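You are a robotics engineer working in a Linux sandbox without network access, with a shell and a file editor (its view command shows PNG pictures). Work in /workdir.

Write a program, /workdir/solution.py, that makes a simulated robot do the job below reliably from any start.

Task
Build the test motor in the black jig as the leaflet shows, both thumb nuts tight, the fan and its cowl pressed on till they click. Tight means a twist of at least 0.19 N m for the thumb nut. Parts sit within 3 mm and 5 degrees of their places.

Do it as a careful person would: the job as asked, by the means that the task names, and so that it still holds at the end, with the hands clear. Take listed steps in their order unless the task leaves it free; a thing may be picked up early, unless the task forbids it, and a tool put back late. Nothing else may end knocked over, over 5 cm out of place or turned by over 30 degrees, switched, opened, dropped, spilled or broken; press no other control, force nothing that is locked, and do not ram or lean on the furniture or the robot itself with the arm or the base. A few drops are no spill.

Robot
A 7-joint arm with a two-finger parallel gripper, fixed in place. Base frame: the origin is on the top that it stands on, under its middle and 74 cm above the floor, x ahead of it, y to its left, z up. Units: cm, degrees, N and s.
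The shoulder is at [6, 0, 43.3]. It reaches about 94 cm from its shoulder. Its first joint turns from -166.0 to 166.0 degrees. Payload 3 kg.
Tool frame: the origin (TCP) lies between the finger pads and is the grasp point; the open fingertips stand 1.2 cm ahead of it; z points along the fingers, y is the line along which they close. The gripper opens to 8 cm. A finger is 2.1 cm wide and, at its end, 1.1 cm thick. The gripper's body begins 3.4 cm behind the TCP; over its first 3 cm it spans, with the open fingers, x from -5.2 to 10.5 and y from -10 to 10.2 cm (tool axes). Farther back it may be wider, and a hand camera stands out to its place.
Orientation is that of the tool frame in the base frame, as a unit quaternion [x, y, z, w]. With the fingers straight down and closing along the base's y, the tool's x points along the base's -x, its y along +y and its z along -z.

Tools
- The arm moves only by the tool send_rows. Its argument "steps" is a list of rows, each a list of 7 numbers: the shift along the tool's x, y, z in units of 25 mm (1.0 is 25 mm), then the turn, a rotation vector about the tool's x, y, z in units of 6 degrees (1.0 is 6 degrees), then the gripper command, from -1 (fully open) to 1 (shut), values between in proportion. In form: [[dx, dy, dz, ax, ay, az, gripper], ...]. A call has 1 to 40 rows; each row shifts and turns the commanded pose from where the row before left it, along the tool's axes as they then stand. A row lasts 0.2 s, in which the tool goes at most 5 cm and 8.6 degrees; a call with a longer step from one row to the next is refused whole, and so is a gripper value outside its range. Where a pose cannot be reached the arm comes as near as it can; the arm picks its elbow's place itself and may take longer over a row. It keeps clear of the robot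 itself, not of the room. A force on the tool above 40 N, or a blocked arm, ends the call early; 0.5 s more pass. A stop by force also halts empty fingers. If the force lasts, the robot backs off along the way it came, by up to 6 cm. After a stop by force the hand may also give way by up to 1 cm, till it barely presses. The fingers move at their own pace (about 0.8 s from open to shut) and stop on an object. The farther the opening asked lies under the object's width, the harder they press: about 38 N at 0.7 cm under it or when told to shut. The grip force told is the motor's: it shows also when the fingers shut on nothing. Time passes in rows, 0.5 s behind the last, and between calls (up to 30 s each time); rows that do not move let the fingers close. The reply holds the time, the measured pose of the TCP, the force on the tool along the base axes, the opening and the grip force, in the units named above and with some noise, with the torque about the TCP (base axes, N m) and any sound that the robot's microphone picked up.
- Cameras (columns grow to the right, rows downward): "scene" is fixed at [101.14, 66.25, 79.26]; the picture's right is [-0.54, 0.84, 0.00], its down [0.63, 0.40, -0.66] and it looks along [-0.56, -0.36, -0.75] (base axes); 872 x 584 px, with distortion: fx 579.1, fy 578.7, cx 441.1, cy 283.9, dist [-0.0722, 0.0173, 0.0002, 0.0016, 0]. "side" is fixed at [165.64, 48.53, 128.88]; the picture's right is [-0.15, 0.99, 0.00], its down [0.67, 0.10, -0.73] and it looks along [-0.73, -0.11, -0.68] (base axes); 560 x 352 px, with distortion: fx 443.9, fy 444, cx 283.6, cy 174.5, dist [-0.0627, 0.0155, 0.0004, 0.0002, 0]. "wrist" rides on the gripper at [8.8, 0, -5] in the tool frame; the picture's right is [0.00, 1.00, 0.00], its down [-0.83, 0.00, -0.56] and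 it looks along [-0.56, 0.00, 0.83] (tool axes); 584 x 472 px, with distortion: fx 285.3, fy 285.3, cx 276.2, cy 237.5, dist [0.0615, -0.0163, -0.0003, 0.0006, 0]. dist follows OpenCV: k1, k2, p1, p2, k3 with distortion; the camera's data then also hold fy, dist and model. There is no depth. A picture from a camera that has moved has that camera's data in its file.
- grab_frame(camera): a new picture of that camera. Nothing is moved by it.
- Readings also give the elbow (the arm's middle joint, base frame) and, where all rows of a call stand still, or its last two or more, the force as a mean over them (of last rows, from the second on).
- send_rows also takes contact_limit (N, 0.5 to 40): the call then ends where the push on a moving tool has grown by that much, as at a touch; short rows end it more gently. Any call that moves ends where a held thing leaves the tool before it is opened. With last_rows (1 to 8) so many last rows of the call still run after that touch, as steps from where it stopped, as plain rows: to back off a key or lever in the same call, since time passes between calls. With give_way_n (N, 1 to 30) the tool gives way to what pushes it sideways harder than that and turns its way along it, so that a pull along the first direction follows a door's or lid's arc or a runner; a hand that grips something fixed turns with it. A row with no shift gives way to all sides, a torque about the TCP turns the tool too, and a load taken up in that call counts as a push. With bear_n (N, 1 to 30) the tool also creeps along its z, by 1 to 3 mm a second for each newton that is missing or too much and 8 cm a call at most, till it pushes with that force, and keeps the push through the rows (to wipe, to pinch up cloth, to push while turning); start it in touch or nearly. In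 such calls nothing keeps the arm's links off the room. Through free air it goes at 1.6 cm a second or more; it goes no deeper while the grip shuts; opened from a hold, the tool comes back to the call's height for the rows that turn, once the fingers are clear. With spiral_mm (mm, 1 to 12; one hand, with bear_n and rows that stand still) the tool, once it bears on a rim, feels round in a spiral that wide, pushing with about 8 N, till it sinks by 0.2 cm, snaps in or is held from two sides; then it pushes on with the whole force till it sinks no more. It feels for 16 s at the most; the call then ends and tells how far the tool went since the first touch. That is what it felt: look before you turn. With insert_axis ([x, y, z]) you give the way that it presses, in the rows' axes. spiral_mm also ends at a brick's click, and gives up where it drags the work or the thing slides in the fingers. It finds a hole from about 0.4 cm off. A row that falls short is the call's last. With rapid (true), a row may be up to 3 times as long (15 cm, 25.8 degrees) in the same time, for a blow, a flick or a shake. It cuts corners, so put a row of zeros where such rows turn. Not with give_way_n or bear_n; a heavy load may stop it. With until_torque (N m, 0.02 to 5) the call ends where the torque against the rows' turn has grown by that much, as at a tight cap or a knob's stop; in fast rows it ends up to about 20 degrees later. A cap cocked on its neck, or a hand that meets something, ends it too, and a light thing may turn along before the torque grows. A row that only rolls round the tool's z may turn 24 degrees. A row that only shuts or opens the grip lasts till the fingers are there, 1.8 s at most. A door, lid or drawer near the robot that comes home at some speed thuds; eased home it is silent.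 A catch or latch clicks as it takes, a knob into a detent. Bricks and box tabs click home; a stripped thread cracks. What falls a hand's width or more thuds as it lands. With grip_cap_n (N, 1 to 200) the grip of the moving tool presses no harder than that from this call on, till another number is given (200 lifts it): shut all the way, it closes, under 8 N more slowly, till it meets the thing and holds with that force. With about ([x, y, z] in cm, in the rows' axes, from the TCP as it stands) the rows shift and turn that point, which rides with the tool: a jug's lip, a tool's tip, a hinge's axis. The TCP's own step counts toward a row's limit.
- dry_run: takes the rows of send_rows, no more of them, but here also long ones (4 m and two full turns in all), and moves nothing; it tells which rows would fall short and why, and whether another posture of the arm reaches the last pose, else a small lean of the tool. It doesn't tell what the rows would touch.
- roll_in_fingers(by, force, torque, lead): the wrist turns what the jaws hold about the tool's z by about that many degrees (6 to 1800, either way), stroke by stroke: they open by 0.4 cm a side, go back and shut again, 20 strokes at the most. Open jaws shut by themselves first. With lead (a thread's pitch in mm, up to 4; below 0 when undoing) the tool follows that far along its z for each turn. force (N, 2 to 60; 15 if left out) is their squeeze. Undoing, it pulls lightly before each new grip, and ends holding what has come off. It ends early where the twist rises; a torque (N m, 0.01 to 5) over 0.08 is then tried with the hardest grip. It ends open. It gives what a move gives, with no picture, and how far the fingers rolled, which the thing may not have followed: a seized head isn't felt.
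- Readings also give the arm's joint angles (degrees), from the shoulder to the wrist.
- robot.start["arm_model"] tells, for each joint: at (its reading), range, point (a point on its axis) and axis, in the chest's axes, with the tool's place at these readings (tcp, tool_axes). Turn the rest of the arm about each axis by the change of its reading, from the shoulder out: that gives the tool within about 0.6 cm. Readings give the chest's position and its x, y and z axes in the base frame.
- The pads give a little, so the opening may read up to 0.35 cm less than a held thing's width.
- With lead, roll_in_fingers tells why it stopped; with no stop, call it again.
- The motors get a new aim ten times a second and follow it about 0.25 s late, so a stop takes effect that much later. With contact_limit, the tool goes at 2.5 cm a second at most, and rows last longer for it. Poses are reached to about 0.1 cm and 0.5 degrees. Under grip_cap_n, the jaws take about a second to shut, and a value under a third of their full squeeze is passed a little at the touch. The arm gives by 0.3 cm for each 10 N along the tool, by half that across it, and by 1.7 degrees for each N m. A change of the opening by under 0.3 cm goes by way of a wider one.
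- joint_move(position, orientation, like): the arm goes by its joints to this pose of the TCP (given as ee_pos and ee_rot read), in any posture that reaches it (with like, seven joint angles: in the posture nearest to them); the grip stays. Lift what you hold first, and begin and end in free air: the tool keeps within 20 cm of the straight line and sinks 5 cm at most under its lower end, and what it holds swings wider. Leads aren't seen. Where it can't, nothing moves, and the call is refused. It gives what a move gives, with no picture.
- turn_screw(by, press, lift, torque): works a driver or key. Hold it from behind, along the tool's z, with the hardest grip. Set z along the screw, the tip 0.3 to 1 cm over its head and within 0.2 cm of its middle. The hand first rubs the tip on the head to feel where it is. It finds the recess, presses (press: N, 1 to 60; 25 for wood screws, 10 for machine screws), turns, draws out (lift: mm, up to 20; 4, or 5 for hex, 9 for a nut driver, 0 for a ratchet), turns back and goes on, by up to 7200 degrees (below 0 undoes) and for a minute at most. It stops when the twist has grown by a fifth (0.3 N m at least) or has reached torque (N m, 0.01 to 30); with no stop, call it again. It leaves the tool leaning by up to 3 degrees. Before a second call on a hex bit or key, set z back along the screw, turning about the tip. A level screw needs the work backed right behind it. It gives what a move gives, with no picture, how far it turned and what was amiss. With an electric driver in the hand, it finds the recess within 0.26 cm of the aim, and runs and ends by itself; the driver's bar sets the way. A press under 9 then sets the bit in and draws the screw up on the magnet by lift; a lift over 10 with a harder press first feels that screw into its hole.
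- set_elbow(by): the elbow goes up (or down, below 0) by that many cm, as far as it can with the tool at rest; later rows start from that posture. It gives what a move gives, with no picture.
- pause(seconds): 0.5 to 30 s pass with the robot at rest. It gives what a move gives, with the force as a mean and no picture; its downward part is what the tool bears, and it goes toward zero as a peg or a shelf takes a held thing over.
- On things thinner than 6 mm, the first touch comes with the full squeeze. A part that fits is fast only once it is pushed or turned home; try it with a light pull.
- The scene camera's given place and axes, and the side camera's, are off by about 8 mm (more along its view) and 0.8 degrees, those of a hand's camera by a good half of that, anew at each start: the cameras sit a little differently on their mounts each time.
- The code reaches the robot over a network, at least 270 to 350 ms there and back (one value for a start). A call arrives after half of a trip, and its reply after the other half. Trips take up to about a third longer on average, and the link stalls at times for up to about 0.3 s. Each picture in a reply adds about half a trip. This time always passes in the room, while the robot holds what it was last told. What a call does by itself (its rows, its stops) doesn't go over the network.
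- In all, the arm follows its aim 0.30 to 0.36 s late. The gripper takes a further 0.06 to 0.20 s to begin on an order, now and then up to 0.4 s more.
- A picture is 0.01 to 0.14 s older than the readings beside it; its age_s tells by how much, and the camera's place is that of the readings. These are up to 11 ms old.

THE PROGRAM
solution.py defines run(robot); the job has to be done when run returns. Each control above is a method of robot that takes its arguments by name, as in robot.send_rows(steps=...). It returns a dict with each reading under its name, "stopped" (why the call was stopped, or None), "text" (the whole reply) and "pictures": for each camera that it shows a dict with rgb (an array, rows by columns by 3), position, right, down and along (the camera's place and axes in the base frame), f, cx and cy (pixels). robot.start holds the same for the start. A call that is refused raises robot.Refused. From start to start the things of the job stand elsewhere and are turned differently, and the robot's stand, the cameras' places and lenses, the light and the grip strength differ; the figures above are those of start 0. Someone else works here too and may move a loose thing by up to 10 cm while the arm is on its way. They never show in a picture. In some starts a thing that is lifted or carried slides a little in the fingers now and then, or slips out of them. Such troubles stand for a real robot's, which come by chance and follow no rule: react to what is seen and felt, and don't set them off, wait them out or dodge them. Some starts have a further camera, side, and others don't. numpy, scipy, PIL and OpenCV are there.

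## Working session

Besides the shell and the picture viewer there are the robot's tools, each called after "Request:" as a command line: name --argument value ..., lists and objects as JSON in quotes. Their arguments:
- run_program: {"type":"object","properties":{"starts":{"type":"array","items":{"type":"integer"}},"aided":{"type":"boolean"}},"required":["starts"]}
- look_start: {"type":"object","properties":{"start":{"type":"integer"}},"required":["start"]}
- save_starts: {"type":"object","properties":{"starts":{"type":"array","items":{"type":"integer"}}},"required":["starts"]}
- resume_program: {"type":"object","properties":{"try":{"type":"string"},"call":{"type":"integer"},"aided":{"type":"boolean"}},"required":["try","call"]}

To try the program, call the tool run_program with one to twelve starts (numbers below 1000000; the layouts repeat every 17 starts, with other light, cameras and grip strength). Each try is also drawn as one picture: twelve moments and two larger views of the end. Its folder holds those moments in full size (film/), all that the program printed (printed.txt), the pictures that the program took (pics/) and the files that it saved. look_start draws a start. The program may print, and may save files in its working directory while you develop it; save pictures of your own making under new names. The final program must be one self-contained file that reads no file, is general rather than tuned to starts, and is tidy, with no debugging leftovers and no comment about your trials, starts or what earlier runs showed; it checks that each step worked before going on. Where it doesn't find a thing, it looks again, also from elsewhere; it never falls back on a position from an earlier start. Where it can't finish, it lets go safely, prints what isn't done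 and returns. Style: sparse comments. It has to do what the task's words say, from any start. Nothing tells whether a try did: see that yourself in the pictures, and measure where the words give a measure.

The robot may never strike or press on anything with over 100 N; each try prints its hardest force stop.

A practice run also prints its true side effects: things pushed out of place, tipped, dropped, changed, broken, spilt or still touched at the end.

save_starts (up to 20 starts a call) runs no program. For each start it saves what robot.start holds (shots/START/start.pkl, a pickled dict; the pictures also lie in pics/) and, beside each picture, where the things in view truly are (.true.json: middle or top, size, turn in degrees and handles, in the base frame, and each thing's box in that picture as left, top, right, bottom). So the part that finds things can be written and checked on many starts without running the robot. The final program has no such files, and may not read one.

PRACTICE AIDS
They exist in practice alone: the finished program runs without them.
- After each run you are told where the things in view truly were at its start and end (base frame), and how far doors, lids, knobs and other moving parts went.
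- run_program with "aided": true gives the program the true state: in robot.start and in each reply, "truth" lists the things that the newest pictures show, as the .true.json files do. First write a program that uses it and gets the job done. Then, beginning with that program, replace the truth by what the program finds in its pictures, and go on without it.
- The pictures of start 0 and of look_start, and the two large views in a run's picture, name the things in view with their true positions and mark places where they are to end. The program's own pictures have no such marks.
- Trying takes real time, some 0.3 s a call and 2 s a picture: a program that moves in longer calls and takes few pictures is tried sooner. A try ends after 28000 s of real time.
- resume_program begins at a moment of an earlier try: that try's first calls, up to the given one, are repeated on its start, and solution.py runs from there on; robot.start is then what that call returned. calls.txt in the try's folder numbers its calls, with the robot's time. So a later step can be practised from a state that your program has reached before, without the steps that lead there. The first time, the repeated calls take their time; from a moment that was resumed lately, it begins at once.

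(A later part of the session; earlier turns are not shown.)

```bash
cd /workdir; cat src/a_base.py src/b_see.py src/b_shapes.py
```

```text
"""Builds the test motor in its jig, in the order of the leaflet. Units: cm, degrees, N."""
from collections import namedtuple
from contextlib import contextmanager, suppress
from copy import copy
from functools import lru_cache
from itertools import compress, product

import cv2
import numpy as np
from scipy.optimize import least_squares
from scipy.spatial.transform import Rotation

UP = np.array([0.0, 0.0, 1.0])


class Failed(Exception):
    """A step that did not work."""


def vec(*values):
    return np.array(values, float)


def norm(v):
    return np.sqrt(np.einsum("...i,...i", v, v))


def wrap(angle, period=360):
    return (angle + period / 2) % period - period / 2


def heading(v):
    return np.degrees(np.arctan2(v[1], v[0]))


def level(yaw):
    return vec(np.cos(np.radians(yaw)), np.sin(np.radians(yaw)), 0)


def turn(rotvec):
    return Rotation.from_rotvec(rotvec, degrees=True).as_matrix()


def rotvec(matrix):
    return Rotation.from_matrix(matrix).as_rotvec(degrees=True)


def frame(position=(0, 0, 0), rotation=np.eye(3)):
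    pose = np.eye(4)
    pose[:3, :3], pose[:3, 3] = rotation, position
    return pose


def upright(x, y, z=0.0, yaw=0.0):
    return frame((x, y, z), turn(UP * yaw))


def hand_at(position, yaw, lean=0.0):
    """Fingers down, the camera looking towards yaw; lean swings the fingertips that way."""
    return frame(position, turn(UP * yaw) @ turn((0, 180 - lean, 0)))


def shifted(pose, shift):
    return frame(pose[:3, 3] + shift, pose[:3, :3])


def raised(pose, height):
    return shifted(pose, UP * height)


def inverse(pose):
    return frame(-pose[:3, :3].T @ pose[:3, 3], pose[:3, :3].T)


def carry(pose, points):
    return points @ np.swapaxes(pose[..., :3, :3], -1, -2) + pose[..., None, :3, 3]


def tilt_of(pose):
    return np.degrees(np.arccos(np.clip(pose[2, 2], -1, 1)))


# ---------------------------------------------------------------- pictures

# Lowest and highest warmth, greenness and lightness, as logarithms against the mat's.
COLOURS = {
    "mat": ((-0.15, -0.08, -9), (0.15, 0.2, 0.7)),
    "pale": ((0.0, -0.3, -0.6), (0.3, -0.115, 9)),
    "grey": ((-0.15, -0.35, -9), (0.2, -0.1, 9)),
    "dark": ((-0.2, -0.45, -9), (1.5, 0.1, -0.7)),
    "black": ((-0.15, -0.35, -9), (0.2, -0.1, -0.05)),
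    "white": ((-0.05, -0.3, 0.25), (0.35, -0.13, 9)),
    "blue": ((-9, -0.1, -9), (-0.55, 0.4, 9)),
    "yellow": ((0.3, -0.1, -9), (9, 0.6, 9)),
    "copper": ((0.4, -0.3, -9), (9, -0.08, 9)),
    "orange": ((0.3, -9, -9), (9, -0.22, 9)),
}
COLOUR_BLUR = 0.12, 0.045, 0.35
VIVID = "blue", "yellow", "copper", "orange"


def strength(change, brightness):
    return np.clip(change / brightness / 0.12 - 0.3, 0, 1)


class View:
    """A picture with the pose of its camera (x right, y down, z ahead)."""

    def __init__(self, picture):
        self.rgb = np.ascontiguousarray(picture["rgb"])
        self.smooth = cv2.GaussianBlur(self.rgb.astype(np.float32), (0, 0), 0.6)
        axes = np.array([picture["right"], picture["down"], picture["along"]], float).T
        self.pose = frame(picture["position"], turn(rotvec(axes)))
        self.focal = vec(picture["f"], picture.get("fy", picture["f"]))
        self.centre = vec(picture["cx"], picture["cy"])
        self.dist = vec(*picture.get("dist", [0] * 5))
        self.size = vec(*self.rgb.shape[1::-1])
        self.free = np.full(self.rgb.shape[:2], 255, np.uint8)
        self.hand = None
        self.maps = {}

    @property
    def eye(self):
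        return self.pose[:3, 3]

    def project(self, points, pose=None):
        pose = self.pose if pose is None else pose
        local = (points - pose[:3, 3]) @ pose[:3, :3]
        x, y = np.moveaxis(np.clip(local[..., :2] / np.maximum(local[..., 2:], 1e-3), -1.7, 1.7), -1, 0)
        k1, k2, p1, p2, k3 = self.dist
        r = x * x + y * y
        bend = 1 + r * (k1 + r * (k2 + r * k3))
        return np.stack([x * bend + 2 * p1 * x * y + p2 * (r + 2 * x * x),
                         y * bend + 2 * p2 * x * y + p1 * (r + 2 * y * y)], -1) * self.focal + self.centre

    def rays(self, pixels):
        lens = vec((self.focal[0], 0, self.centre[0]), (0, self.focal[1], self.centre[1]), (0, 0, 1))
        flat = cv2.undistortPoints(np.array(pixels, float).reshape(-1, 1, 2), lens, self.dist)[:, 0]
        return np.c_[flat, np.ones(len(flat))] @ self.pose[:3, :3].T

    def on_level(self, pixels, height):
        rays = self.rays(pixels)
        return self.eye + rays * (height - self.eye[2]) / rays[:, 2:]

    def shows(self, pixels):
        column, row = np.moveaxis(np.clip(pixels, 0, self.size - 1).astype(int), -1, 0)
        return ((pixels > 3) & (pixels < self.size - 4)).all(-1) & (self.free[row, column] > 0)

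    def sample(self, pixels, image=None):
        image = self.smooth if image is None else image
        count = pixels.size // 2
        grid = np.resize(pixels.astype(np.float32), (count // 256 + 1, 256, 2))
        values = cv2.remap(image, grid, None, cv2.INTER_LINEAR, borderMode=cv2.BORDER_REPLICATE)
        return values.reshape(-1, *image.shape[2:])[:count].reshape(pixels.shape[:-1] + image.shape[2:])

    def colour(self, name):
        """How well each pixel fits a colour, from 0 to 1."""
        if not self.maps:
            red, green, blue = np.moveaxis(np.log(self.smooth + 6), -1, 0)
            tones = np.array([red - blue, green - (red + blue) / 2, (red + green + blue) / 3])
            plain = np.vstack([tones[:, (abs(tones[0]) < 0.3) & (green > 4)].T[::7], (0, 0.2, 4.7)])
            mat = plain[plain[:, 1] >= 0.72 * np.percentile(plain[:, 1], 95)]
            tones -= np.median(mat, 0).astype(np.float32)[:, None, None]
            tones[1] -= 0.12 * np.clip(-1.4 - tones[2], 0, 1)  # the darkest places count as grey
            self.maps["tones"] = tones
            change = np.hypot(*(norm(np.gradient(self.smooth, axis=axis)) for axis in (0, 1)))
            self.maps["edge"] = cv2.dilate(strength(change, norm(self.smooth) + 25), np.ones((3, 3)))
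            self.maps["metal"] = np.maximum(self.maps["edge"], 0.8 * self.colour("pale"))
            self.maps["smooth"] = 1 - 0.6 * self.maps["edge"]
        if name.startswith("not ") and name not in self.maps:
            self.maps[name] = np.maximum(self.colour("mat"), 1 - self.colour(name[4:]))
        if name not in self.maps:
            beyond = [np.maximum(low - tone, tone - high) / blur
                      for tone, low, high, blur in zip(self.maps["tones"], *COLOURS[name], COLOUR_BLUR)]
            self.maps[name] = np.clip(1 - np.max(beyond, 0), 0, 1)
        return self.maps[name]

    def heights(self, things):
        """For each pixel, the top of the small things that cover it."""
        tops = np.full(self.free.shape, -1, np.float32)
        blocks = [carry(thing.pose, block) for thing in things if thing.shape.reach < 12 for block in thing.shape.hulls]
        for block in sorted(blocks, key=lambda block: block[:, 2].max()):
            if ((block - self.eye) @ self.pose[:3, 2]).min() > 1:
                cv2.fillConvexPoly(tops, cv2.convexHull(self.project(block).astype(np.int32)), block[:, 2].max())
        return cv2.dilate(tops, np.ones((7, 7)))

    def crossings(self, points, tangents, reach):
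        """Scans across an edge at each point: its pixel, its normal, and the change and level of colour on the way."""
        pixels = self.project(points)
        along = self.project(points + 0.01 * tangents) - pixels
        along /= norm(along)[:, None] + 1e-9
        across = along[:, ::-1] * (-1, 1)
        line = pixels[:, None] + np.arange(-reach - 0.5, reach + 0.6, 0.25)[:, None] * across[:, None]
        colours = sum(self.sample(line + k * along[:, None]) for k in (-1, 0, 1)) / 3
        return pixels, across, norm(colours[:, 4:] - colours[:, :-4]), norm(colours[:, 2:-2]) + 25


# ---------------------------------------------------------------- shapes

def ring(radius, z, count=8):
    return np.array([level(angle) * radius + UP * z for angle in np.arange(count) * 360 / count])


def box_gap(points, low, high):
    out = np.maximum(low - points, points - high)
    return norm(np.maximum(out, 0)) + np.minimum(out.max(-1), 0)


class Shape:
    """Tubes (inner and outer radius, foot, top, x), boxes (two corners) and drawn circles (radius, z, x).

    Spots are pairs of a colour and the points where it shows."""

    def __init__(self, tubes=(), boxes=(), circles=(), spots=(), period=0, rest=np.eye(4)):
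        self.spots = [(colour, np.vstack(points)) for colour, *points in spots]
        self.period, self.rest = period, rest
        self.tubes = np.array([(*tube, 0)[:5] for tube in tubes], float).reshape(-1, 5)
        self.boxes = np.array(boxes, float).reshape(-1, 2, 3)
        circles = [(*circle, 0)[:3] for circle in circles]
        for inner, outer, foot, top, x in self.tubes:
            circles += [(r, z, x) for r in (inner, outer) for z in (foot, top) if r > 0]
        lines = []
        for radius, z, x in circles:
            angle = np.linspace(0, 2 * np.pi, int(14 + 14 * radius), endpoint=False)
            cos, sin = np.cos(angle), np.sin(angle)
            lines.append(np.c_[x + radius * cos, radius * sin, 0 * cos + z, -sin, cos, 0 * cos])
        for corners in self.boxes:
            for axis in range(3):
                for side in range(4):
                    start = corners[np.insert([side % 2, side // 2], axis, 0), range(3)]
                    lines.append(self.line(start, np.eye(3)[axis], corners[1, axis] - corners[0, axis]))
        self.lines = np.vstack(lines)
        self.hulls = [np.array(list(product(*corners.T))) for corners in self.boxes]
        self.hulls += [np.vstack([ring(outer, foot), ring(outer, top)]) + (x, 0, 0) for _, outer, foot, top, x in self.tubes]
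        self.radius = norm(self.lines[:, :2]).max()
        self.height = self.lines[:, 2].max()
        self.middle = (self.lines[:, :3].min(0) + self.lines[:, :3].max(0)) / 2
        self.reach = norm(self.lines[:, :3] - self.middle).max()

    @staticmethod
    def line(start, direction, length):
        count = int(length / 0.3)
        steps = (np.arange(count) + 0.5) * length / max(count, 1)
        return np.c_[start + steps[:, None] * direction, np.tile(direction, (count, 1))]

    def blocks(self, eye, points, skin=0.03):
        """Which points it hides from the eye, both in its own frame."""
        ray = points - eye
        ray[abs(ray) < 1e-9] = 1e-9
        hidden = np.zeros(len(points), bool)
        for inner, outer, foot, top, x in self.tubes:
            ends = (vec(foot - skin / 3, top - skin)[:, None] - eye[2]) / ray[:, 2]
            first, last = np.clip(ends.min(0), 0, 1), np.clip(ends.max(0), 0, 1)
            start, flat = eye[:2] - (x, 0), ray[:, :2]
            nearest = np.clip(-flat @ start / (flat ** 2).sum(1), first, last)
            radii = norm(start + np.array([nearest, first, last])[..., None] * flat)
            hidden |= (last > first) & (radii[0] < outer - skin) & (radii[1:].max(0) > inner + skin * (inner > 0))
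        for low, high in self.boxes:
            ends = (np.array([low + skin, high - skin])[:, None] - eye) / ray
            hidden |= np.maximum(ends.min(0).max(1), 0) < np.minimum(ends.max(0).min(1), 1)
        return hidden

    def gap(self, points, hollow=False):
        """The distance of points in its own frame from it, with the tubes taken as solid unless asked."""
        gaps = [box_gap(points, low, high) for low, high in self.boxes]
        for inner, outer, foot, top, x in self.tubes:
            flat = np.stack([np.hypot(points[..., 0] - x, points[..., 1]), points[..., 2]], -1)
            gaps.append(box_gap(flat, (inner * hollow or -outer, foot), (outer, top)))
        return np.min(gaps, 0)

    def outline(self, eye):
        """Points and tangents of the edges that the eye sees, in its own frame."""
        lines = [self.lines]
        for _, outer, foot, top, x in self.tubes:
            towards = eye - (x, 0, 0)
            if norm(towards[:2]) > outer + 0.5:
                spread = np.degrees(np.arccos(outer / norm(towards[:2])))
                lines += [self.line(level(heading(towards) + side * spread) * outer + (x, 0, foot), UP, top - foot)
                          for side in (-1, 1)]
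        lines = np.vstack(lines)
        return lines[~self.blocks(eye, lines[:, :3])]


def both_ends(*items):
    return [(*item[:-1], side * item[-1]) for item in items for side in (-1, 1)]


def mirrored(*boxes):
    return [np.sort(np.array(box) * (sx, sy, 1), 0) for box in boxes for sx in (-1, 1)
            for sy in ((-1, 1) if box[0][1] > 0 else (1,))]


def fourfold(*points):
    return np.array([(sx * x, sy * y, z) for x, y, z in points for sx in (-1, 1) for sy in (-1, 1)])


STUD = 4.6
SHAPES = {
    "jig": Shape(
        boxes=[((-7.5, -3.5, 0), (7.5, 3.5, 3))], circles=[(0.8, 3)], period=180,
        spots=[("yellow", fourfold((6.25, 0.6, 3.6), (6.25, 1.6, 3.6), (5.1, 1.7, 3.6), (4.1, 1.7, 3.6))),
               ("grey", fourfold((2, 1, 3), (2, 2.8, 3), (6, 2.9, 3)))]),
    "block": Shape(
        boxes=[((-2.2, -2.2, 0), (2.2, 2.2, 3.5))] + mirrored(((2.2, -1.1, 0), (4.4, 1.1, 0.4))), circles=[(0.6, 3.5)], period=180,
        spots=[("black", ring(1.9, 3.3), ring(1.9, 0.3)), ("not black", ring(5, 2)),
               ("black", fourfold((1.9, 1.9, 3.3), (4, 0.7, 0.4)))]),
    "leaflet": Shape(
        boxes=[((-21, 0, 0), (21, 0.1, 29.7))], period=360, rest=frame((0, 0, 0.6), turn((-30, 0, 0))),
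        spots=[("white", [(x, 0, z) for x in np.linspace(-19, 19, 9) for z in np.linspace(2, 28, 6)]),
               ("edge", [(x, 0, z) for x in np.linspace(-20, 20, 9) for z in (0, 29.7)],
                [(x, 0, z) for x in (-21, 21) for z in range(3, 28, 4)])]),
    "front shield": Shape(
        tubes=[(0.62, 1.4, 0, 0.75), (1.4, 2.84, 0, 1.0), (1.4, 1.6, 1.0, 1.25)]
        + both_ends((0, 0.55, 1.0, 7.2, STUD), (0, 0.3, 7.2, 9.4, STUD)),
        boxes=mirrored(((2.5, -1.2, 0), (5.7, 1.2, 1.0))), period=180,
        spots=[("pale", ring(2.3, 1)), ("not pale", ring(3.8, 0.5)), ("pale", fourfold((3.5, 0.8, 1), (5.3, 0.8, 1)))]),
    "bearing": Shape(
        tubes=[(0.58, 1.27, 0.03, 1.18)], circles=[(0.78, 1.2), (1.08, 1.2)],
        spots=[("orange", ring(0.9, 1.2)), ("not orange", ring(2, 1.2))]),
    "stator": Shape(
        tubes=[(1.78, 2.28, 0.6, 4.38), (1.8, 2.2, 4.38, 4.96), (1.8, 2.15, 0.04, 0.6)],
        spots=[("copper", ring(2, 4.8)), ("dark", ring(0.7, 4.6))]),
    "rotor": Shape(
        tubes=[(0, 0.5, 0, 10), (0, 1.54, 4.0, 6.8), (0, 0.74, 3.2, 7.62), (0, 0.33, 10, 11.22)],
        spots=[("grey", ring(1.15, 6.85)), ("edge", ring(1.55, 6.85), ring(0.6, 7.65, 4), ring(0.35, 11.3, 4)),
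               ("not black", ring(2.4, 5.4))]),
    "housing": Shape(tubes=[(2.4, 2.8, 0, 6.2)], spots=[("blue", ring(2.6, 6), ring(2.6, 3))]),
    "rear shield": Shape(
        tubes=[(0.62, 2.85, 0.3, 1.3), (2.2, 2.5, 1.3, 1.6)],
        boxes=mirrored(((2.5, -1.2, 0.3), (5.7, 1.2, 1.28))), period=180,
        circles=both_ends((0.37, 1.28, STUD), (0.37, 0.28, STUD)) + [(1.3, 0), (2.35, 0)],
        spots=[("pale", ring(1.8, 1.3)), ("not pale", ring(3.8, 0.8)), ("pale", fourfold((3.5, 0.8, 1.3), (5.3, 0.8, 1.3))),
               ("smooth", ring(1.4, 1.3))]),
    "nut": Shape(
        tubes=[(0.37, 1.22, 2.06, 2.97), (0.37, 0.8, 0, 2.06)],
        spots=[("yellow", ring(0.85, 2.7), ring(0.5, 0.8, 4)), ("not yellow", ring(2.2, 2))]),
    "fan": Shape(
        tubes=[(0.37, 0.8, 0.2, 2), (0.37, 2.1, 0, 0.2)],
        spots=[("grey", ring(1.7, 0.3), ring(0.58, 2, 4)), ("not grey", ring(2.8, 0.3))]),
    "cowl": Shape(
        tubes=[(2.6, 2.84, 0, 2.96), (0, 2.6, 2.84, 2.96)], circles=product((0.66, 1.06, 1.32, 1.68, 1.95, 2.3), (2.8, 3)),
        spots=[("black", ring(2.5, 2.8), ring(2.5, 0.3)), ("not black", ring(3.7, 1.5)), ("edge", ring(1.5, 3), ring(2.4, 3))]),
}
SHAPES.update({
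    "jig fittings": Shape(boxes=mirrored(((5.7, -2.1, 3), (6.7, 2.1, 3.7)), ((3.6, 1.25, 3), (5.7, 2.1, 3.7)),
                                         ((7.5, -1.4, 0), (10.5, 1.4, 0.6)))),
    "stand": Shape(boxes=[((-20, -12.9, 6.7), (14.65, 21.7, 10.25)), ((-20, 11.5, 10), (-9, 22.5, 120))],
                   tubes=[(0, 10.8, 0, 7), (0, 8.5, 10, 48, 6), (0, 10, 10, 24, -2)]),
    "leaflet room": Shape(boxes=[((-22, -1, -2), (22, 20, 30.7))]),
    "motor": Shape(tubes=[(0, 2.9, 3, 13)] + both_ends((0, 1.25, 3, 14.2, STUD))),
    "wall": Shape(boxes=[((-70, 45, 0), (70, 55, 110))]),
    "unseen": Shape(boxes=[((-50, -18, 0), (50, 32, 11.5))]),
})

# The ways a dropped part may lie, the colour that is absent round it, and those it shows from any side, from its heart outwards.
Tumble = namedtuple("Tumble", "rotations absent spots")
TUMBLES = {
    "front shield": Tumble([(107, 0, 0), (0, 95, 0)], "metal", [
        ("metal", ring(0.6, 0.5)), ("metal", fourfold((1.5, 2, 0.5), (3.5, 0.9, 0.5), (5.2, 0.9, 0.5))),
        ("metal", fourfold(*((STUD, 0.3, z) for z in (2.5, 4, 5.5, 7, 8.5))))]),
    "bearing": Tumble([(0, 90, 0)], "orange", [("edge", ring(0.9, 0.6)), ("edge", ring(1.25, 0.1), ring(1.25, 1.1))]),
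    "stator": Tumble([(0, 90, 0)], "black", [("black", ring(1.4, 2), ring(1.4, 3)), ("copper", ring(1, 0.3), ring(1, 4.7))]),
    "rotor": Tumble([(0, 90, 0)], "black", [
        ("grey", ring(1, 5), ring(1, 5.8)), ("edge", *(ring(0.4, z, 4) for z in (0.5, 2, 8.5, 10)))]),
    "housing": Tumble([(0, 90, 0)], "blue", [("blue", ring(2, 3.1)), ("blue", ring(2.4, 0.6), ring(2.4, 5.6))]),
    "rear shield": Tumble([(0, 180, 0)], "pale", [
        ("pale", ring(1.8, 0.8)), ("pale", fourfold((3.5, 0.8, 0.8), (5.3, 0.8, 0.8))), ("edge", ring(1.3, 0))]),
    "nut": Tumble([(0, 78, 0), (0, 180, 0)], "yellow", [("yellow", ring(0.55, 1.5)), ("yellow", ring(0.85, 2.5), ring(0.55, 0.5))]),
    "fan": Tumble([(0, 138, 0), (0, 180, 0)], "grey", [("grey", ring(0.6, 0.8)), ("grey", ring(1.7, 0.1))]),
    "cowl": Tumble([(0, 90, 0), (0, 180, 0)], "black", [("black", ring(2.5, 1.5)), ("black", ring(2.5, 0.4), ring(2.5, 2.6))]),
}


def tumbled(shape, tumble, rotation):
    """The shape as it shows when it lies turned."""
    look = copy(shape)
    points = (shape.lines[:, :3] - shape.middle) @ rotation.T
    look.rest = frame(-UP * points[:, 2].min() - rotation @ shape.middle, rotation)
    look.period = shape.period if abs(rotation[2, 2]) > 0.999 else 360
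    heart, *outer = ((colour, np.vstack(spots)) for colour, *spots in tumble.spots)
    sides, core = ring(1, 0), heart[1].mean(0)
    tight = sides * ((points @ sides.T).max(0) + 0.9)[:, None]
    wide = sides * (norm(shape.lines[:, :3] - core).max() + 0.5)
    look.spots = [heart, ("not " + tumble.absent, wide @ rotation + core),
                  *outer, ("not " + tumble.absent, tight @ rotation + shape.middle)]
    return look


LOOKS = {kind: [SHAPES[kind]] + [tumbled(SHAPES[kind], tumble, turn(rotation)) for rotation in tumble.rotations]
         for kind, tumble in TUMBLES.items()}


class Thing:
    def __init__(self, kind, pose=None, loose=False):
        self.kind, self.shape, self.pose, self.loose = kind, SHAPES[kind], pose, loose
        self.mishaps = []

    @property
    def standing(self):
        return tilt_of(self.pose) < 10

    @property
    def middle(self):
        return carry(self.pose, self.shape.middle[None])[0]

    def local(self, points):
        return (points - self.pose[:3, 3]) @ self.pose[:3, :3]


def gaps(things, points, far=12.0, hollow=False):
    """The distance of each point from the nearest of the things, up to far."""
    gap = np.full(points.shape[:-1], far)
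    for thing in things:
        near = norm(points - thing.middle) < thing.shape.reach + far
        if near.any():
            gap[near] = np.minimum(gap[near], thing.shape.gap(thing.local(points[near]), hollow))
    return gap
```

```bash
cd /workdir; cat src/b_fit.py src/b_find.py src/f_sight.py
```

```text
# ---------------------------------------------------------------- fitting shapes to edges

def nudged(pose, change):
    return pose @ frame(change[:3], turn(change[3:6]))


def behind(things, eye, points):
    hidden = np.zeros(len(points), bool)
    rays = (points - eye) / norm(points - eye)[:, None]
    for thing in things:
        middle = thing.middle - eye
        near = middle @ middle - (rays @ middle) ** 2 < thing.shape.reach ** 2
        if near.any():
            hidden[near] |= thing.shape.blocks(thing.local(eye), thing.local(points[near]))
    return hidden


def visible_edges(shape, pose, view, hidden):
    lines = shape.outline(carry(inverse(pose), view.eye[None])[0])
    points = carry(pose, lines[:, :3])
    return lines[view.shows(view.project(points)) & ~behind(hidden, view.eye, points)]


def nearest_edges(change, brightness, reach):
    """For each scan, how far off its clearest edge lies in pixels, and how clear that is."""
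    left, middle, right = change[:, :-2], change[:, 1:-1], change[:, 2:]
    steps = np.arange(-reach + 0.25, reach - 0.2, 0.25)
    middle_peaks = middle * ((middle >= left) & (middle > right))
    pick = np.arange(len(change)), (middle_peaks / brightness[:, 1:-1] * np.exp(-0.85 * (steps / reach) ** 2)).argmax(1)
    bend = np.minimum(left[pick] - 2 * middle[pick] + right[pick], -1e-6)
    offset = steps[pick[1]] + 0.25 * np.clip(0.5 * (left[pick] - right[pick]) / bend, -1, 1)
    return offset, strength(middle_peaks[pick], brightness[:, 1:-1][pick])


def best_trial(slope, change, brightness, reach):
    """Of many moves within the slack, the one that puts the most points on edges."""
    trials = np.random.default_rng(0).uniform(-1, 1, (min(30 ** len(slope), 3000), len(slope)))
    merit = np.tanh(change / brightness / 0.2)
    merit = np.pad(merit, ((0, 0), (1, 1)), constant_values=merit.mean())
    index = np.clip((trials @ slope + reach) * 4 + 1.5, 0, merit.shape[1] - 1).astype(int)
    return trials[merit[np.arange(len(merit)), index].mean(1).argmax()]


def fit(shape, pose, views, slack, hidden=(), reaches=(12, 3, 2, 1.5), mount_slack=0, rest=None):
    """Moves a shape, within slack along and about the axes it has before rest, till it lies on the pictures' edges.

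    Gives the pose, the share of the edges that were found, and the change of the camera on its mount."""
    rest = shape.rest if rest is None else rest
    scale = np.r_[slack, np.zeros(6) + mount_slack]
    free, cameras = np.flatnonzero(scale), [view.pose for view in views]
    x = np.zeros(12)

    def placed(x):
        return nudged(pose @ inverse(rest), x * scale) @ rest

    def moved(x):
        place, mount = placed(x), nudged(np.eye(4), (x * scale)[6:])
        seen = [view.project(carry(place, lines[:, :3]), camera @ mount) for view, camera, lines in zip(views, cameras, edges)]
        return dot(np.vstack(seen) - pixels, normals)

    for reach in reaches:
        place = placed(x)
        edges = [visible_edges(shape, place, view, hidden) for view in views]
        if sum(map(len, edges)) < 12:
            return pose, 0.0, np.eye(4)
        scans = [view.crossings(carry(place, lines[:, :3]), lines[:, 3:] @ place[:3, :3].T, reach)
                 for view, lines in zip(views, edges)]
        pixels, normals, change, brightness = map(np.vstack, zip(*scans))
        slope = np.array([moved(x + 1e-3 * np.eye(12)[i]) / 1e-3 for i in free])
        offset, weight = nearest_edges(change, brightness, reach)
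        if reach > 8:
            x[free] += best_trial(slope, change, brightness, reach)
            continue
        step = np.zeros(len(free))
        for _ in range(6):
            trust = weight / (1 + ((step @ slope - offset) / (0.25 * reach)) ** 2)
            step = np.linalg.solve(slope * trust @ slope.T + np.eye(len(free)), slope @ (trust * offset) - x[free])
        x[free] += step
        for view, camera in zip(views, cameras):
            view.pose = nudged(camera, (x * scale)[6:])
    support = np.mean(weight * (abs(moved(x) - offset) < 0.8))
    return placed(x), support, nudged(np.eye(4), (x * scale)[6:])


def refit(shape, pose, views, slack, hidden, reaches, rest=None):
    """A fit that also tries starts beyond its slack, for as long as they do better; gives the pose and its support."""
    rest = shape.rest if rest is None else rest
    hops = [sign * 1.4 * hop for hop in np.diag(slack) for sign in (-1, 1) if hop.max() > 0.4]
    best = fit(shape, pose, views, slack, hidden, reaches, rest=rest)
    for bases in ([pose, best[0]], None, None):
        starts = [nudged(base @ inverse(rest), hop) @ rest for hop in hops for base in bases or best[:1]]
        other = max((fit(shape, start, views, slack, hidden, reaches, rest=rest) for start in starts), key=lambda found: found[1])
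        if other[1] < best[1] + 0.05:
            break
        best = other
    return best[:2]


# ---------------------------------------------------------------- searching

def likeness(shape, poses, views, hidden=(), groups=None):
    """For each pose, how well the pictures show the shape's colours there; with three, the worst is left out.

    A dull colour counts for little where a known thing can account for it."""
    middles = carry(poses, shape.spots[0][1].mean(0)[None])[:, 0]
    scores = np.full((len(views), len(poses)), np.nan)
    for score, view in zip(scores, views):
        seen = np.flatnonzero(view.shows(view.project(middles)))
        seen = seen[~behind(hidden, view.eye, middles[seen])]
        score[seen], tops = 1, view.heights(hidden if len(seen) else ())
        for colour, points in shape.spots[:groups]:
            seen = seen[score[seen] > 0.02]
            points = carry(poses[seen], points)
            pixels = view.project(points)
            shares, known = view.sample(pixels, view.colour(colour)), view.sample(pixels, tops) > points[..., 2] - 0.2
            if colour.startswith("not "):
                shares = np.maximum(shares, known)
                shares = 0.3 + np.minimum(shares, np.roll(shares, points.shape[1] // 2, 1))
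            elif colour not in VIVID:
                shares = shares * (1 - 0.65 * known)
            score[seen] *= np.minimum(shares.mean(1), 1)
    count = np.isfinite(scores).sum(0)
    worst = np.where(count > 2, np.nan_to_num(scores, nan=1).min(0, initial=1), 0)
    return (np.nansum(scores, 0) - worst) / (count - (count > 2) + 0.3)


def grid(middle, length, width, step):
    """Places on the bench round a pose."""
    x, y = np.meshgrid(*(np.arange(-side / 2, side / 2 + 1e-6, step) for side in (length, width)))
    return carry(middle, np.c_[x.ravel(), y.ravel(), 0 * x.ravel()])


def spread(places, yaws, rest=np.eye(4)):
    poses = np.tile([upright(0, 0, 0, yaw) @ rest for yaw in yaws], (len(places), 1, 1, 1))
    poses[..., :3, 3] += places[:, None]
    return poses.reshape(-1, 4, 4)


def peaks(poses, scores, count, apart=3.0):
    found = []
    while len(found) < count and len(scores) and scores.max() > 0.05:
        found.append(poses[scores.argmax()])
        others = norm(poses[:, :2, 3] - found[-1][:2, 3]) > apart
        poses, scores = poses[others], scores[others]
    return found


def facing(views, point, hidden=()):
    """The views that show a point, the nearest first."""
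    views = [view for view in views if view.shows(view.project(point)) and not behind(hidden, view.eye, point[None])[0]]
    return sorted(views, key=lambda view: norm(view.eye - point))


Match = namedtuple("Match", "merit pose shape")
NO_MATCH = Match(0.0, None, None)


def best_match(matches):
    """The best of some matches; in doubt a thing is taken to stand."""
    return max(matches, key=lambda match: match.merit and match.merit * (1.3 if tilt_of(match.pose) < 10 else 1), default=NO_MATCH)


def judge(shape, pose, support, views, hidden):
    """A match whose merit counts its edges, its colours and how little it runs into the bench or other things."""
    points = carry(pose, shape.lines[:, :3])
    clash = np.mean(np.minimum(gaps(hidden, points, 1.0, True), points[:, 2] + 0.1) < -0.3)
    return Match(support * likeness(shape, pose[None], views, hidden)[0] * max(1 - 3 * clash, 0), pose, shape)


def search(shape, places, views, hidden=(), count=5, yaws=None):
    """The best match for a shape that rests on one of the places."""
    if yaws is None:
        rough = likeness(shape, spread(places, [0], shape.rest), views, hidden, groups=2)
        places = places[np.argsort(-rough)[:min(1200, (rough > 0.08).sum())]]
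        yaws = np.arange(0, shape.period or 1, 10)
    poses, found = spread(places, yaws, shape.rest), []
    for pose in peaks(poses, likeness(shape, poses, views, hidden), count):
        near = facing(views, carry(pose, shape.middle[None])[0], hidden)[:4]
        pose, support, _ = fit(shape, pose, near, (0.8, 0.8, 0, 0, 0, 8 * (len(yaws) > 1)), hidden, (12, 2, 1.5))
        found.append(judge(shape, pose, support, near, hidden))
    return best_match(found)


def loosened(match, views, hidden, propped):
    """A match after a wider fit; if propped, it may also rise and lean, but only onto another thing."""
    shape = match.shape
    centred = shifted(shape.rest, -carry(shape.rest, shape.middle[None])[0])
    turns = 9 * ((abs(shape.rest[:3, 2]) < 0.99) | bool(len(shape.boxes)))
    slack = vec(0.7, 0.7, 0.7, *turns) * (1, 1, propped, propped, propped, 1)
    pose, support = refit(shape, match.pose, views, slack, hidden, (24, 10, 3, 2, 1.5), centred)
    if propped and gaps(hidden, carry(pose, shape.lines[:, :3])).min() > 0.5:
        return NO_MATCH
    return judge(shape, pose, support, views, hidden)


# ---------------------------------------------------------------- looking

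SEARCH_ORDER = ["housing", "stator", "bearing", "nut", "rear shield", "front shield", "cowl", "block", "fan", "rotor"]
# Merits of a match: worth a closer look, enough after that, enough among known things, and enough in any case.
HINT, FAIR, GOOD, CLEAR = 0.04, 0.13, 0.2, 0.3


class Sight:
    """Finds things with the cameras and keeps their poses up to date."""

    def __init__(self, arm):
        self.arm, self.things = arm, arm.things
        self.mount = inverse(arm.measured) @ View(arm.robot.start["pictures"]["wrist"]).pose
        self.bench = None
        self.unseen = Thing("unseen")
        self.leaflet = Thing("leaflet room")
        self.jig = [Thing("jig"), Thing("jig fittings")]
        self.stand = Thing("stand", np.eye(4))
        self.things += [self.stand, *self.jig, self.leaflet, self.unseen]

    def snap(self, camera="wrist"):
        view = View(self.arm.robot.grab_frame(camera=camera)["pictures"][camera])
        if camera == "wrist":
            view.hand, view.pose = self.arm.pose, self.arm.pose @ self.mount
            for finger in np.split(finger_points(self.arm.width), 2):
                pixels = view.project(carry(view.hand, np.vstack([finger, finger - 2 * UP])))
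                cv2.fillConvexPoly(view.free, cv2.convexHull(pixels.astype(np.int32)), 0)
            view.free = cv2.erode(view.free, np.ones((9, 9)))
        return view

    def screens(self, *skip):
        """The things that may hide others."""
        return self.arm.obstacles((self.unseen, self.leaflet, *skip))

    def look_at(self, point, distance, yaw=None, lean=-15, spread=90):
        """A picture of a point from about that distance and direction; None if the arm cannot get there."""
        yaw = heading(point) if yaw is None else yaw
        changes = [(turned, leant, farther) for turned in range(-spread, spread + 1, 15)
                   for leant in (0, 12, -12, 25, -25, 40) for farther in (0, 5)]
        refusals = 0
        for turned, leant, farther in sorted(changes, key=lambda c: abs(c[0]) / 2 + abs(c[1]) + 4 * c[2]):
            pose = hand_at(point, yaw + turned, lean + leant)
            pose = shifted(pose, -pose[:3, :3] @ (self.mount[:3, 2] * (distance + farther) + self.mount[:3, 3]))
            joints = self.arm.posture(pose)
            if joints is not None and joints[3] < MOST_FOLDED and self.arm.clearance(joints)[0] > 1.5 and refusals < 3:
                try:
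                    self.arm.travel(pose, joints)
                    return self.snap()
                except Slipped:
                    raise
                except Failed:
                    refusals += 1
        return None

    def place_bench(self, pose):
        self.bench = self.arm.bench = self.unseen.pose = self.jig[0].pose = self.jig[1].pose = pose

    def find_bench(self):
        """Finds the jig, the leaflet behind it and the wall; gives the leaflet's pose against the jig's."""
        cameras = [name for name in ("scene", "side") if name in self.arm.robot.start["pictures"]]
        for aside in (0, 0, 25, -50):
            if aside:
                self.arm.jump(upright(0, 0, 0, aside) @ raised(self.arm.pose, max(42 - self.arm.pose[2, 3], 0)))
            for view in map(self.snap, cameras):
                merit, jig, _ = search(SHAPES["jig"], grid(upright(40, 0), 70, 130, 0.5), [view], count=3)
                if merit < 0.25:
                    continue
                bench = max((jig, jig @ upright(0, 0, 0, 180)), key=lambda pose: view.sample(
                    view.project(grid(pose @ upright(0, 23), 80, 6, 1)), view.colour("mat")).mean())
                merit, leaflet, _ = search(SHAPES["leaflet"], grid(bench @ upright(0, 27), 60, 22, 0.7), [view], count=3,
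                                           yaws=heading(bench[:3, 0]) + np.arange(-20, 21, 4))
                if merit > 0.15:
                    self.place_bench(bench)
                    self.leaflet.pose = shifted(leaflet, -2 * bench[:3, 1])
                    self.things.append(Thing("wall", bench))
                    return inverse(bench) @ leaflet
        raise Failed("the jig and the leaflet were not found")

    def survey(self):
        outwards = np.sign(self.bench[:3, 0] @ self.bench[:3, 3])
        out = heading(self.bench[:3, 0] * outwards)
        stops = [(0, -3, 0), (20, -3, 0), (36, -3, 0), (36, 15, 0), (20, 15, 0), (0, 15, 0),
                 (-12, 15, 180), (-28, 15, 180), (-28, -3, 180), (-12, -3, 180)]
        views = [self.look_at(carry(self.bench, vec((along * outwards, across, 0)))[0], 36, out + turned, -12)
                 for along, across, turned in stops]
        return [view for view in views if view]

    def under_stand(self):
        views = [self.look_at(vec(x, y, 0), 34, yaw, 22) for x, y, yaw in ((13, 0, 180), (12, 12, 215), (8, 17, 255))]
        return [view for view in views if view]

    def calibrate(self, views):
        """Measures the jig's pose and the hand camera's place on its mount together."""
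        shape, fittings = self.jig[0].shape, self.jig[1]
        corners = shell((-7.5, -3.5, 3), (7.5, 3.5, 3), 7.5)
        seen = []
        for view in views:
            if view.shows(view.project(carry(self.bench, corners))).mean() > 0.8:
                merit, pose, _ = search(shape, grid(self.bench, 9, 9, 0.4), [view], count=1,
                                        yaws=heading(self.bench[:3, 0]) + np.arange(-8, 9, 4))
                if merit > 0.05:
                    fittings.pose = pose
                    pose, support, _ = fit(shape, pose, [view], (0.5, 0.5, 0.5, 1, 1, 2), [fittings], (6, 4, 3, 2))
                    if support > 0.3:
                        seen.append((view, view.project(carry(pose, corners))))
        if len(seen) < 4:
            raise Failed("the hand camera did not see the jig often enough")

        def misses(x):
            points = carry(self.bench @ upright(x[0], x[1], 0, x[2]), corners)
            return np.ravel([view.project(points, view.hand @ nudged(self.mount, x[3:])) - pixels for view, pixels in seen])

        x = least_squares(misses, np.zeros(9), loss="soft_l1").x
        self.place_bench(self.bench @ upright(x[0], x[1], 0, x[2]))
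        self.mount = nudged(self.mount, x[3:])
        for view in views:
            view.pose = view.hand @ self.mount
        pose, _, change = fit(shape, self.bench, views, (1, 1, 0, 0, 0, 2), [fittings], (3, 2, 1.5, 1.5),
                              mount_slack=(0.4, 0.4, 0.4, 0.6, 0.6, 0.6))
        self.place_bench(pose)
        self.mount = self.mount @ change

    def explore(self):
        """Finds the fixtures and all parts."""
        leaflet = self.find_bench()
        views = self.survey()
        out = heading(self.bench[:3, 3])
        for turned, lean in (110, -10), (55, -35), (0, 10), (-55, -35), (-110, -10), (180, -30):
            views += filter(None, [self.look_at(self.bench[:3, 3] + 3 * UP, 22, out + turned, lean, 30)])
        self.calibrate(views)
        rough = self.bench @ leaflet
        fine, support, _ = fit(SHAPES["leaflet"], rough, views, (2, 2, 0, 0, 0, 3), self.screens(), (20, 10, 3, 2))
        self.leaflet.pose = fine if support > 0.55 else shifted(rough, -1.5 * self.bench[:3, 1])
        for more, least in product((list, self.under_stand), (CLEAR, GOOD)):
            views += more() if self.missing() and least == CLEAR else []
            for thing in self.missing():
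                match = self.match(thing, [thing.shape], [self.mat()], views)
                thing.pose = match.pose if match.merit > least else None
        for thing in self.missing():
            self.hunt(thing, [thing.shape], [self.mat()], views)
        self.unseen.pose = None

    def mat(self):
        """The places on the mat that nothing takes up."""
        places = grid(self.bench @ upright(0, 7), 108, 48, 0.4)
        screens = self.screens()
        places = places[(gaps(screens, places + 0.7 * UP, 1.0) > 0.6) & (gaps([self.leaflet], places) > -1.5)]
        return places[gaps([other for other in screens if other.kind == "rotor"], places + 5 * UP, 1.0) > 0.6]

    def missing(self):
        things = [thing for thing in self.things if thing.pose is None and thing.kind in SEARCH_ORDER]
        return sorted(things, key=lambda thing: SEARCH_ORDER.index(thing.kind))

    def match(self, thing, looks, regions, views):
        return best_match(search(look, places, views, self.screens(thing)) for look in looks for places in regions)

    def examine(self, thing, looks, regions, point, views):
        """The best match round a point in closer pictures, also for a thing that has come to rest on another."""
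        screens = self.screens(thing)
        views = facing(self.look_round(point, 22) + views, point, [self.stand])[:3]
        resting = self.match(thing, looks, [places[norm(places[:, :2] - point[:2]) < 7] for places in regions], views)
        if 0 < resting.merit < 1.5 * CLEAR:
            resting = best_match([resting, loosened(resting, views, screens, False)])
        if resting.merit > CLEAR * (1 if resting.shape is looks[0] else 1.4) or len(looks) == 1:
            return resting
        places = np.vstack([grid(frame((*point[:2], height)), 11, 11, 0.5) for height in np.arange(0, 4.1, 0.8)])
        matches = [search(look, places, views, screens) for look in looks]
        propped = best_match(loosened(match, views, screens, True) for match in [resting, *matches] if match.merit > 0)
        return propped if propped.merit > 1.2 * resting.merit + 0.03 else resting

    def hunt(self, thing, looks, regions, views):
        """Follows up the best matches for a thing; tells whether it was found."""
        for _ in range(3):
            match = self.match(thing, looks, regions, views)
            if match.merit < HINT:
                break
            point = carry(match.pose, match.shape.middle[None])[0]
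            if match.merit < CLEAR or match.shape is not looks[0]:
                match = self.examine(thing, looks, regions, point, views)
            if match.merit > FAIR:
                thing.pose, thing.shape = match.pose, match.shape
                return True
            regions = [places[norm(places[:, :2] - point[:2]) > 5] for places in regions]
        return False

    def recognise(self, part, view):
        """How well a view shows a part near its last pose, and the pose that it shows."""
        screens, spin = self.screens(part), 6 * bool(part.shape.period)
        pose, support = (refit if spin else fit)(part.shape, part.pose, [view], (0.6, 0.6, 0, 0, 0, spin), screens,
                                                 (16, 3, 2, 1.5))[:2]
        return support * max(likeness(part.shape, pose[None], [view])[0], 0.3 * (not part.standing)), pose

    def in_view(self, part, view):
        points = carry(part.pose, part.shape.spots[0][1])
        return view.shows(view.project(points)).mean() > 0.8 and behind(self.screens(part), view.eye, points).mean() < 0.3

    def review(self, view, target):
        """Checks the loose parts in a view and finds those that were moved; tells whether all had stayed."""
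        doubted = []
        for part in self.screens() if view else ():
            if part.loose and norm(part.middle - view.eye) < 42 and self.in_view(part, view):
                merit, pose = self.recognise(part, view)
                if merit < 1.5 * HINT:
                    doubted.append((part, part.middle))
                elif part is target:
                    part.pose = pose
        for part, middle in doubted:
            self.find_again(part, [middle])
        return all(norm(part.middle - middle) < 0.5 for part, middle in doubted)

    def find_again(self, part, trail, ledges=NO_LOAD):
        """Looks for a part from two sides along a trail, then all over the bench and under the stand."""
        part.pose, self.unseen.pose = None, self.bench
        try:
            self.arm.rise()
            spots = np.linspace(trail[0], trail[-1], int(norm(trail[-1] - trail[0]) / 18) + 1) * (1, 1, 0)
            views = [view for spot in spots for view in self.look_round(spot, 34)]
            for more, farthest in (list, 16), (self.survey, np.inf), (self.under_stand, np.inf):
                views += more()
                regions = [places[norm(places[:, None, :2] - spots[:, :2]).min(1) < farthest] for places in (self.mat(), ledges)]
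                if self.hunt(part, LOOKS[part.kind], regions, views):
                    return
        finally:
            self.unseen.pose = None
        raise Failed(f"the {part.kind} was not found")

    def look_round(self, point, distance):
        """Pictures of a point from two sides; from low down if it lies under the stand."""
        if behind([self.stand], point + 30 * UP, point[None])[0]:
            views = [self.look_at(point, 32, heading(vec(-10, 0, 0) - point) + turned, 25, 15) for turned in (-20, 20)]
        else:
            views = [self.look_at(point, distance, heading(point) + turned, -15) for turned in (-50, 50)]
        return [view for view in views if view]

    def in_hand(self, part, held):
        """The part's pose in the fingers, which let it slide and turn between them only, and the fit's support."""
        view, spin = self.snap(), 6 * bool(part.shape.period)
        pose, support = refit(part.shape, view.hand @ held, [view], (0.5, 0.03, 0.6, 0.3, 6, spin), self.screens(part),
                              (24, 10, 4, 3, 2), held)
        seen = inverse(view.hand) @ pose
        ray, shift = self.mount[:3, 3] / norm(self.mount[:3, 3]), (seen @ inverse(held))[:3, 3]
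        if norm(np.cross(ray, shift)) < 0.15:
            seen = shifted(seen, -ray * (ray @ shift))
        return seen, support

    def in_seat(self, part):
        """Where a part that was just put in shows from two sides and from here; None if it does not show."""
        views, spin = [self.snap(), *self.look_round(part.middle, 21)], 3 * bool(part.shape.period)
        pose, support, _ = fit(part.shape, part.pose, views, (0.4, 0.4, 0.4, 3, 3, spin), self.screens(part), (16, 4, 3, 2))
        return pose if support > 0.3 else None


def offset(shape, pose, other, depth=np.inf):
    """How far a part's edges, to a depth under its top, lie apart in two poses, but for turns that its shape allows."""
    change, points = inverse(other) @ pose, shape.lines[shape.lines[:, 2] > shape.height - depth, :3]
    yaw = heading(change[:3, 0])
    change = change @ upright(0, 0, 0, (wrap(yaw, shape.period) if shape.period else 0) - yaw)
    return np.percentile(norm(carry(change, points) - points), 90)
```

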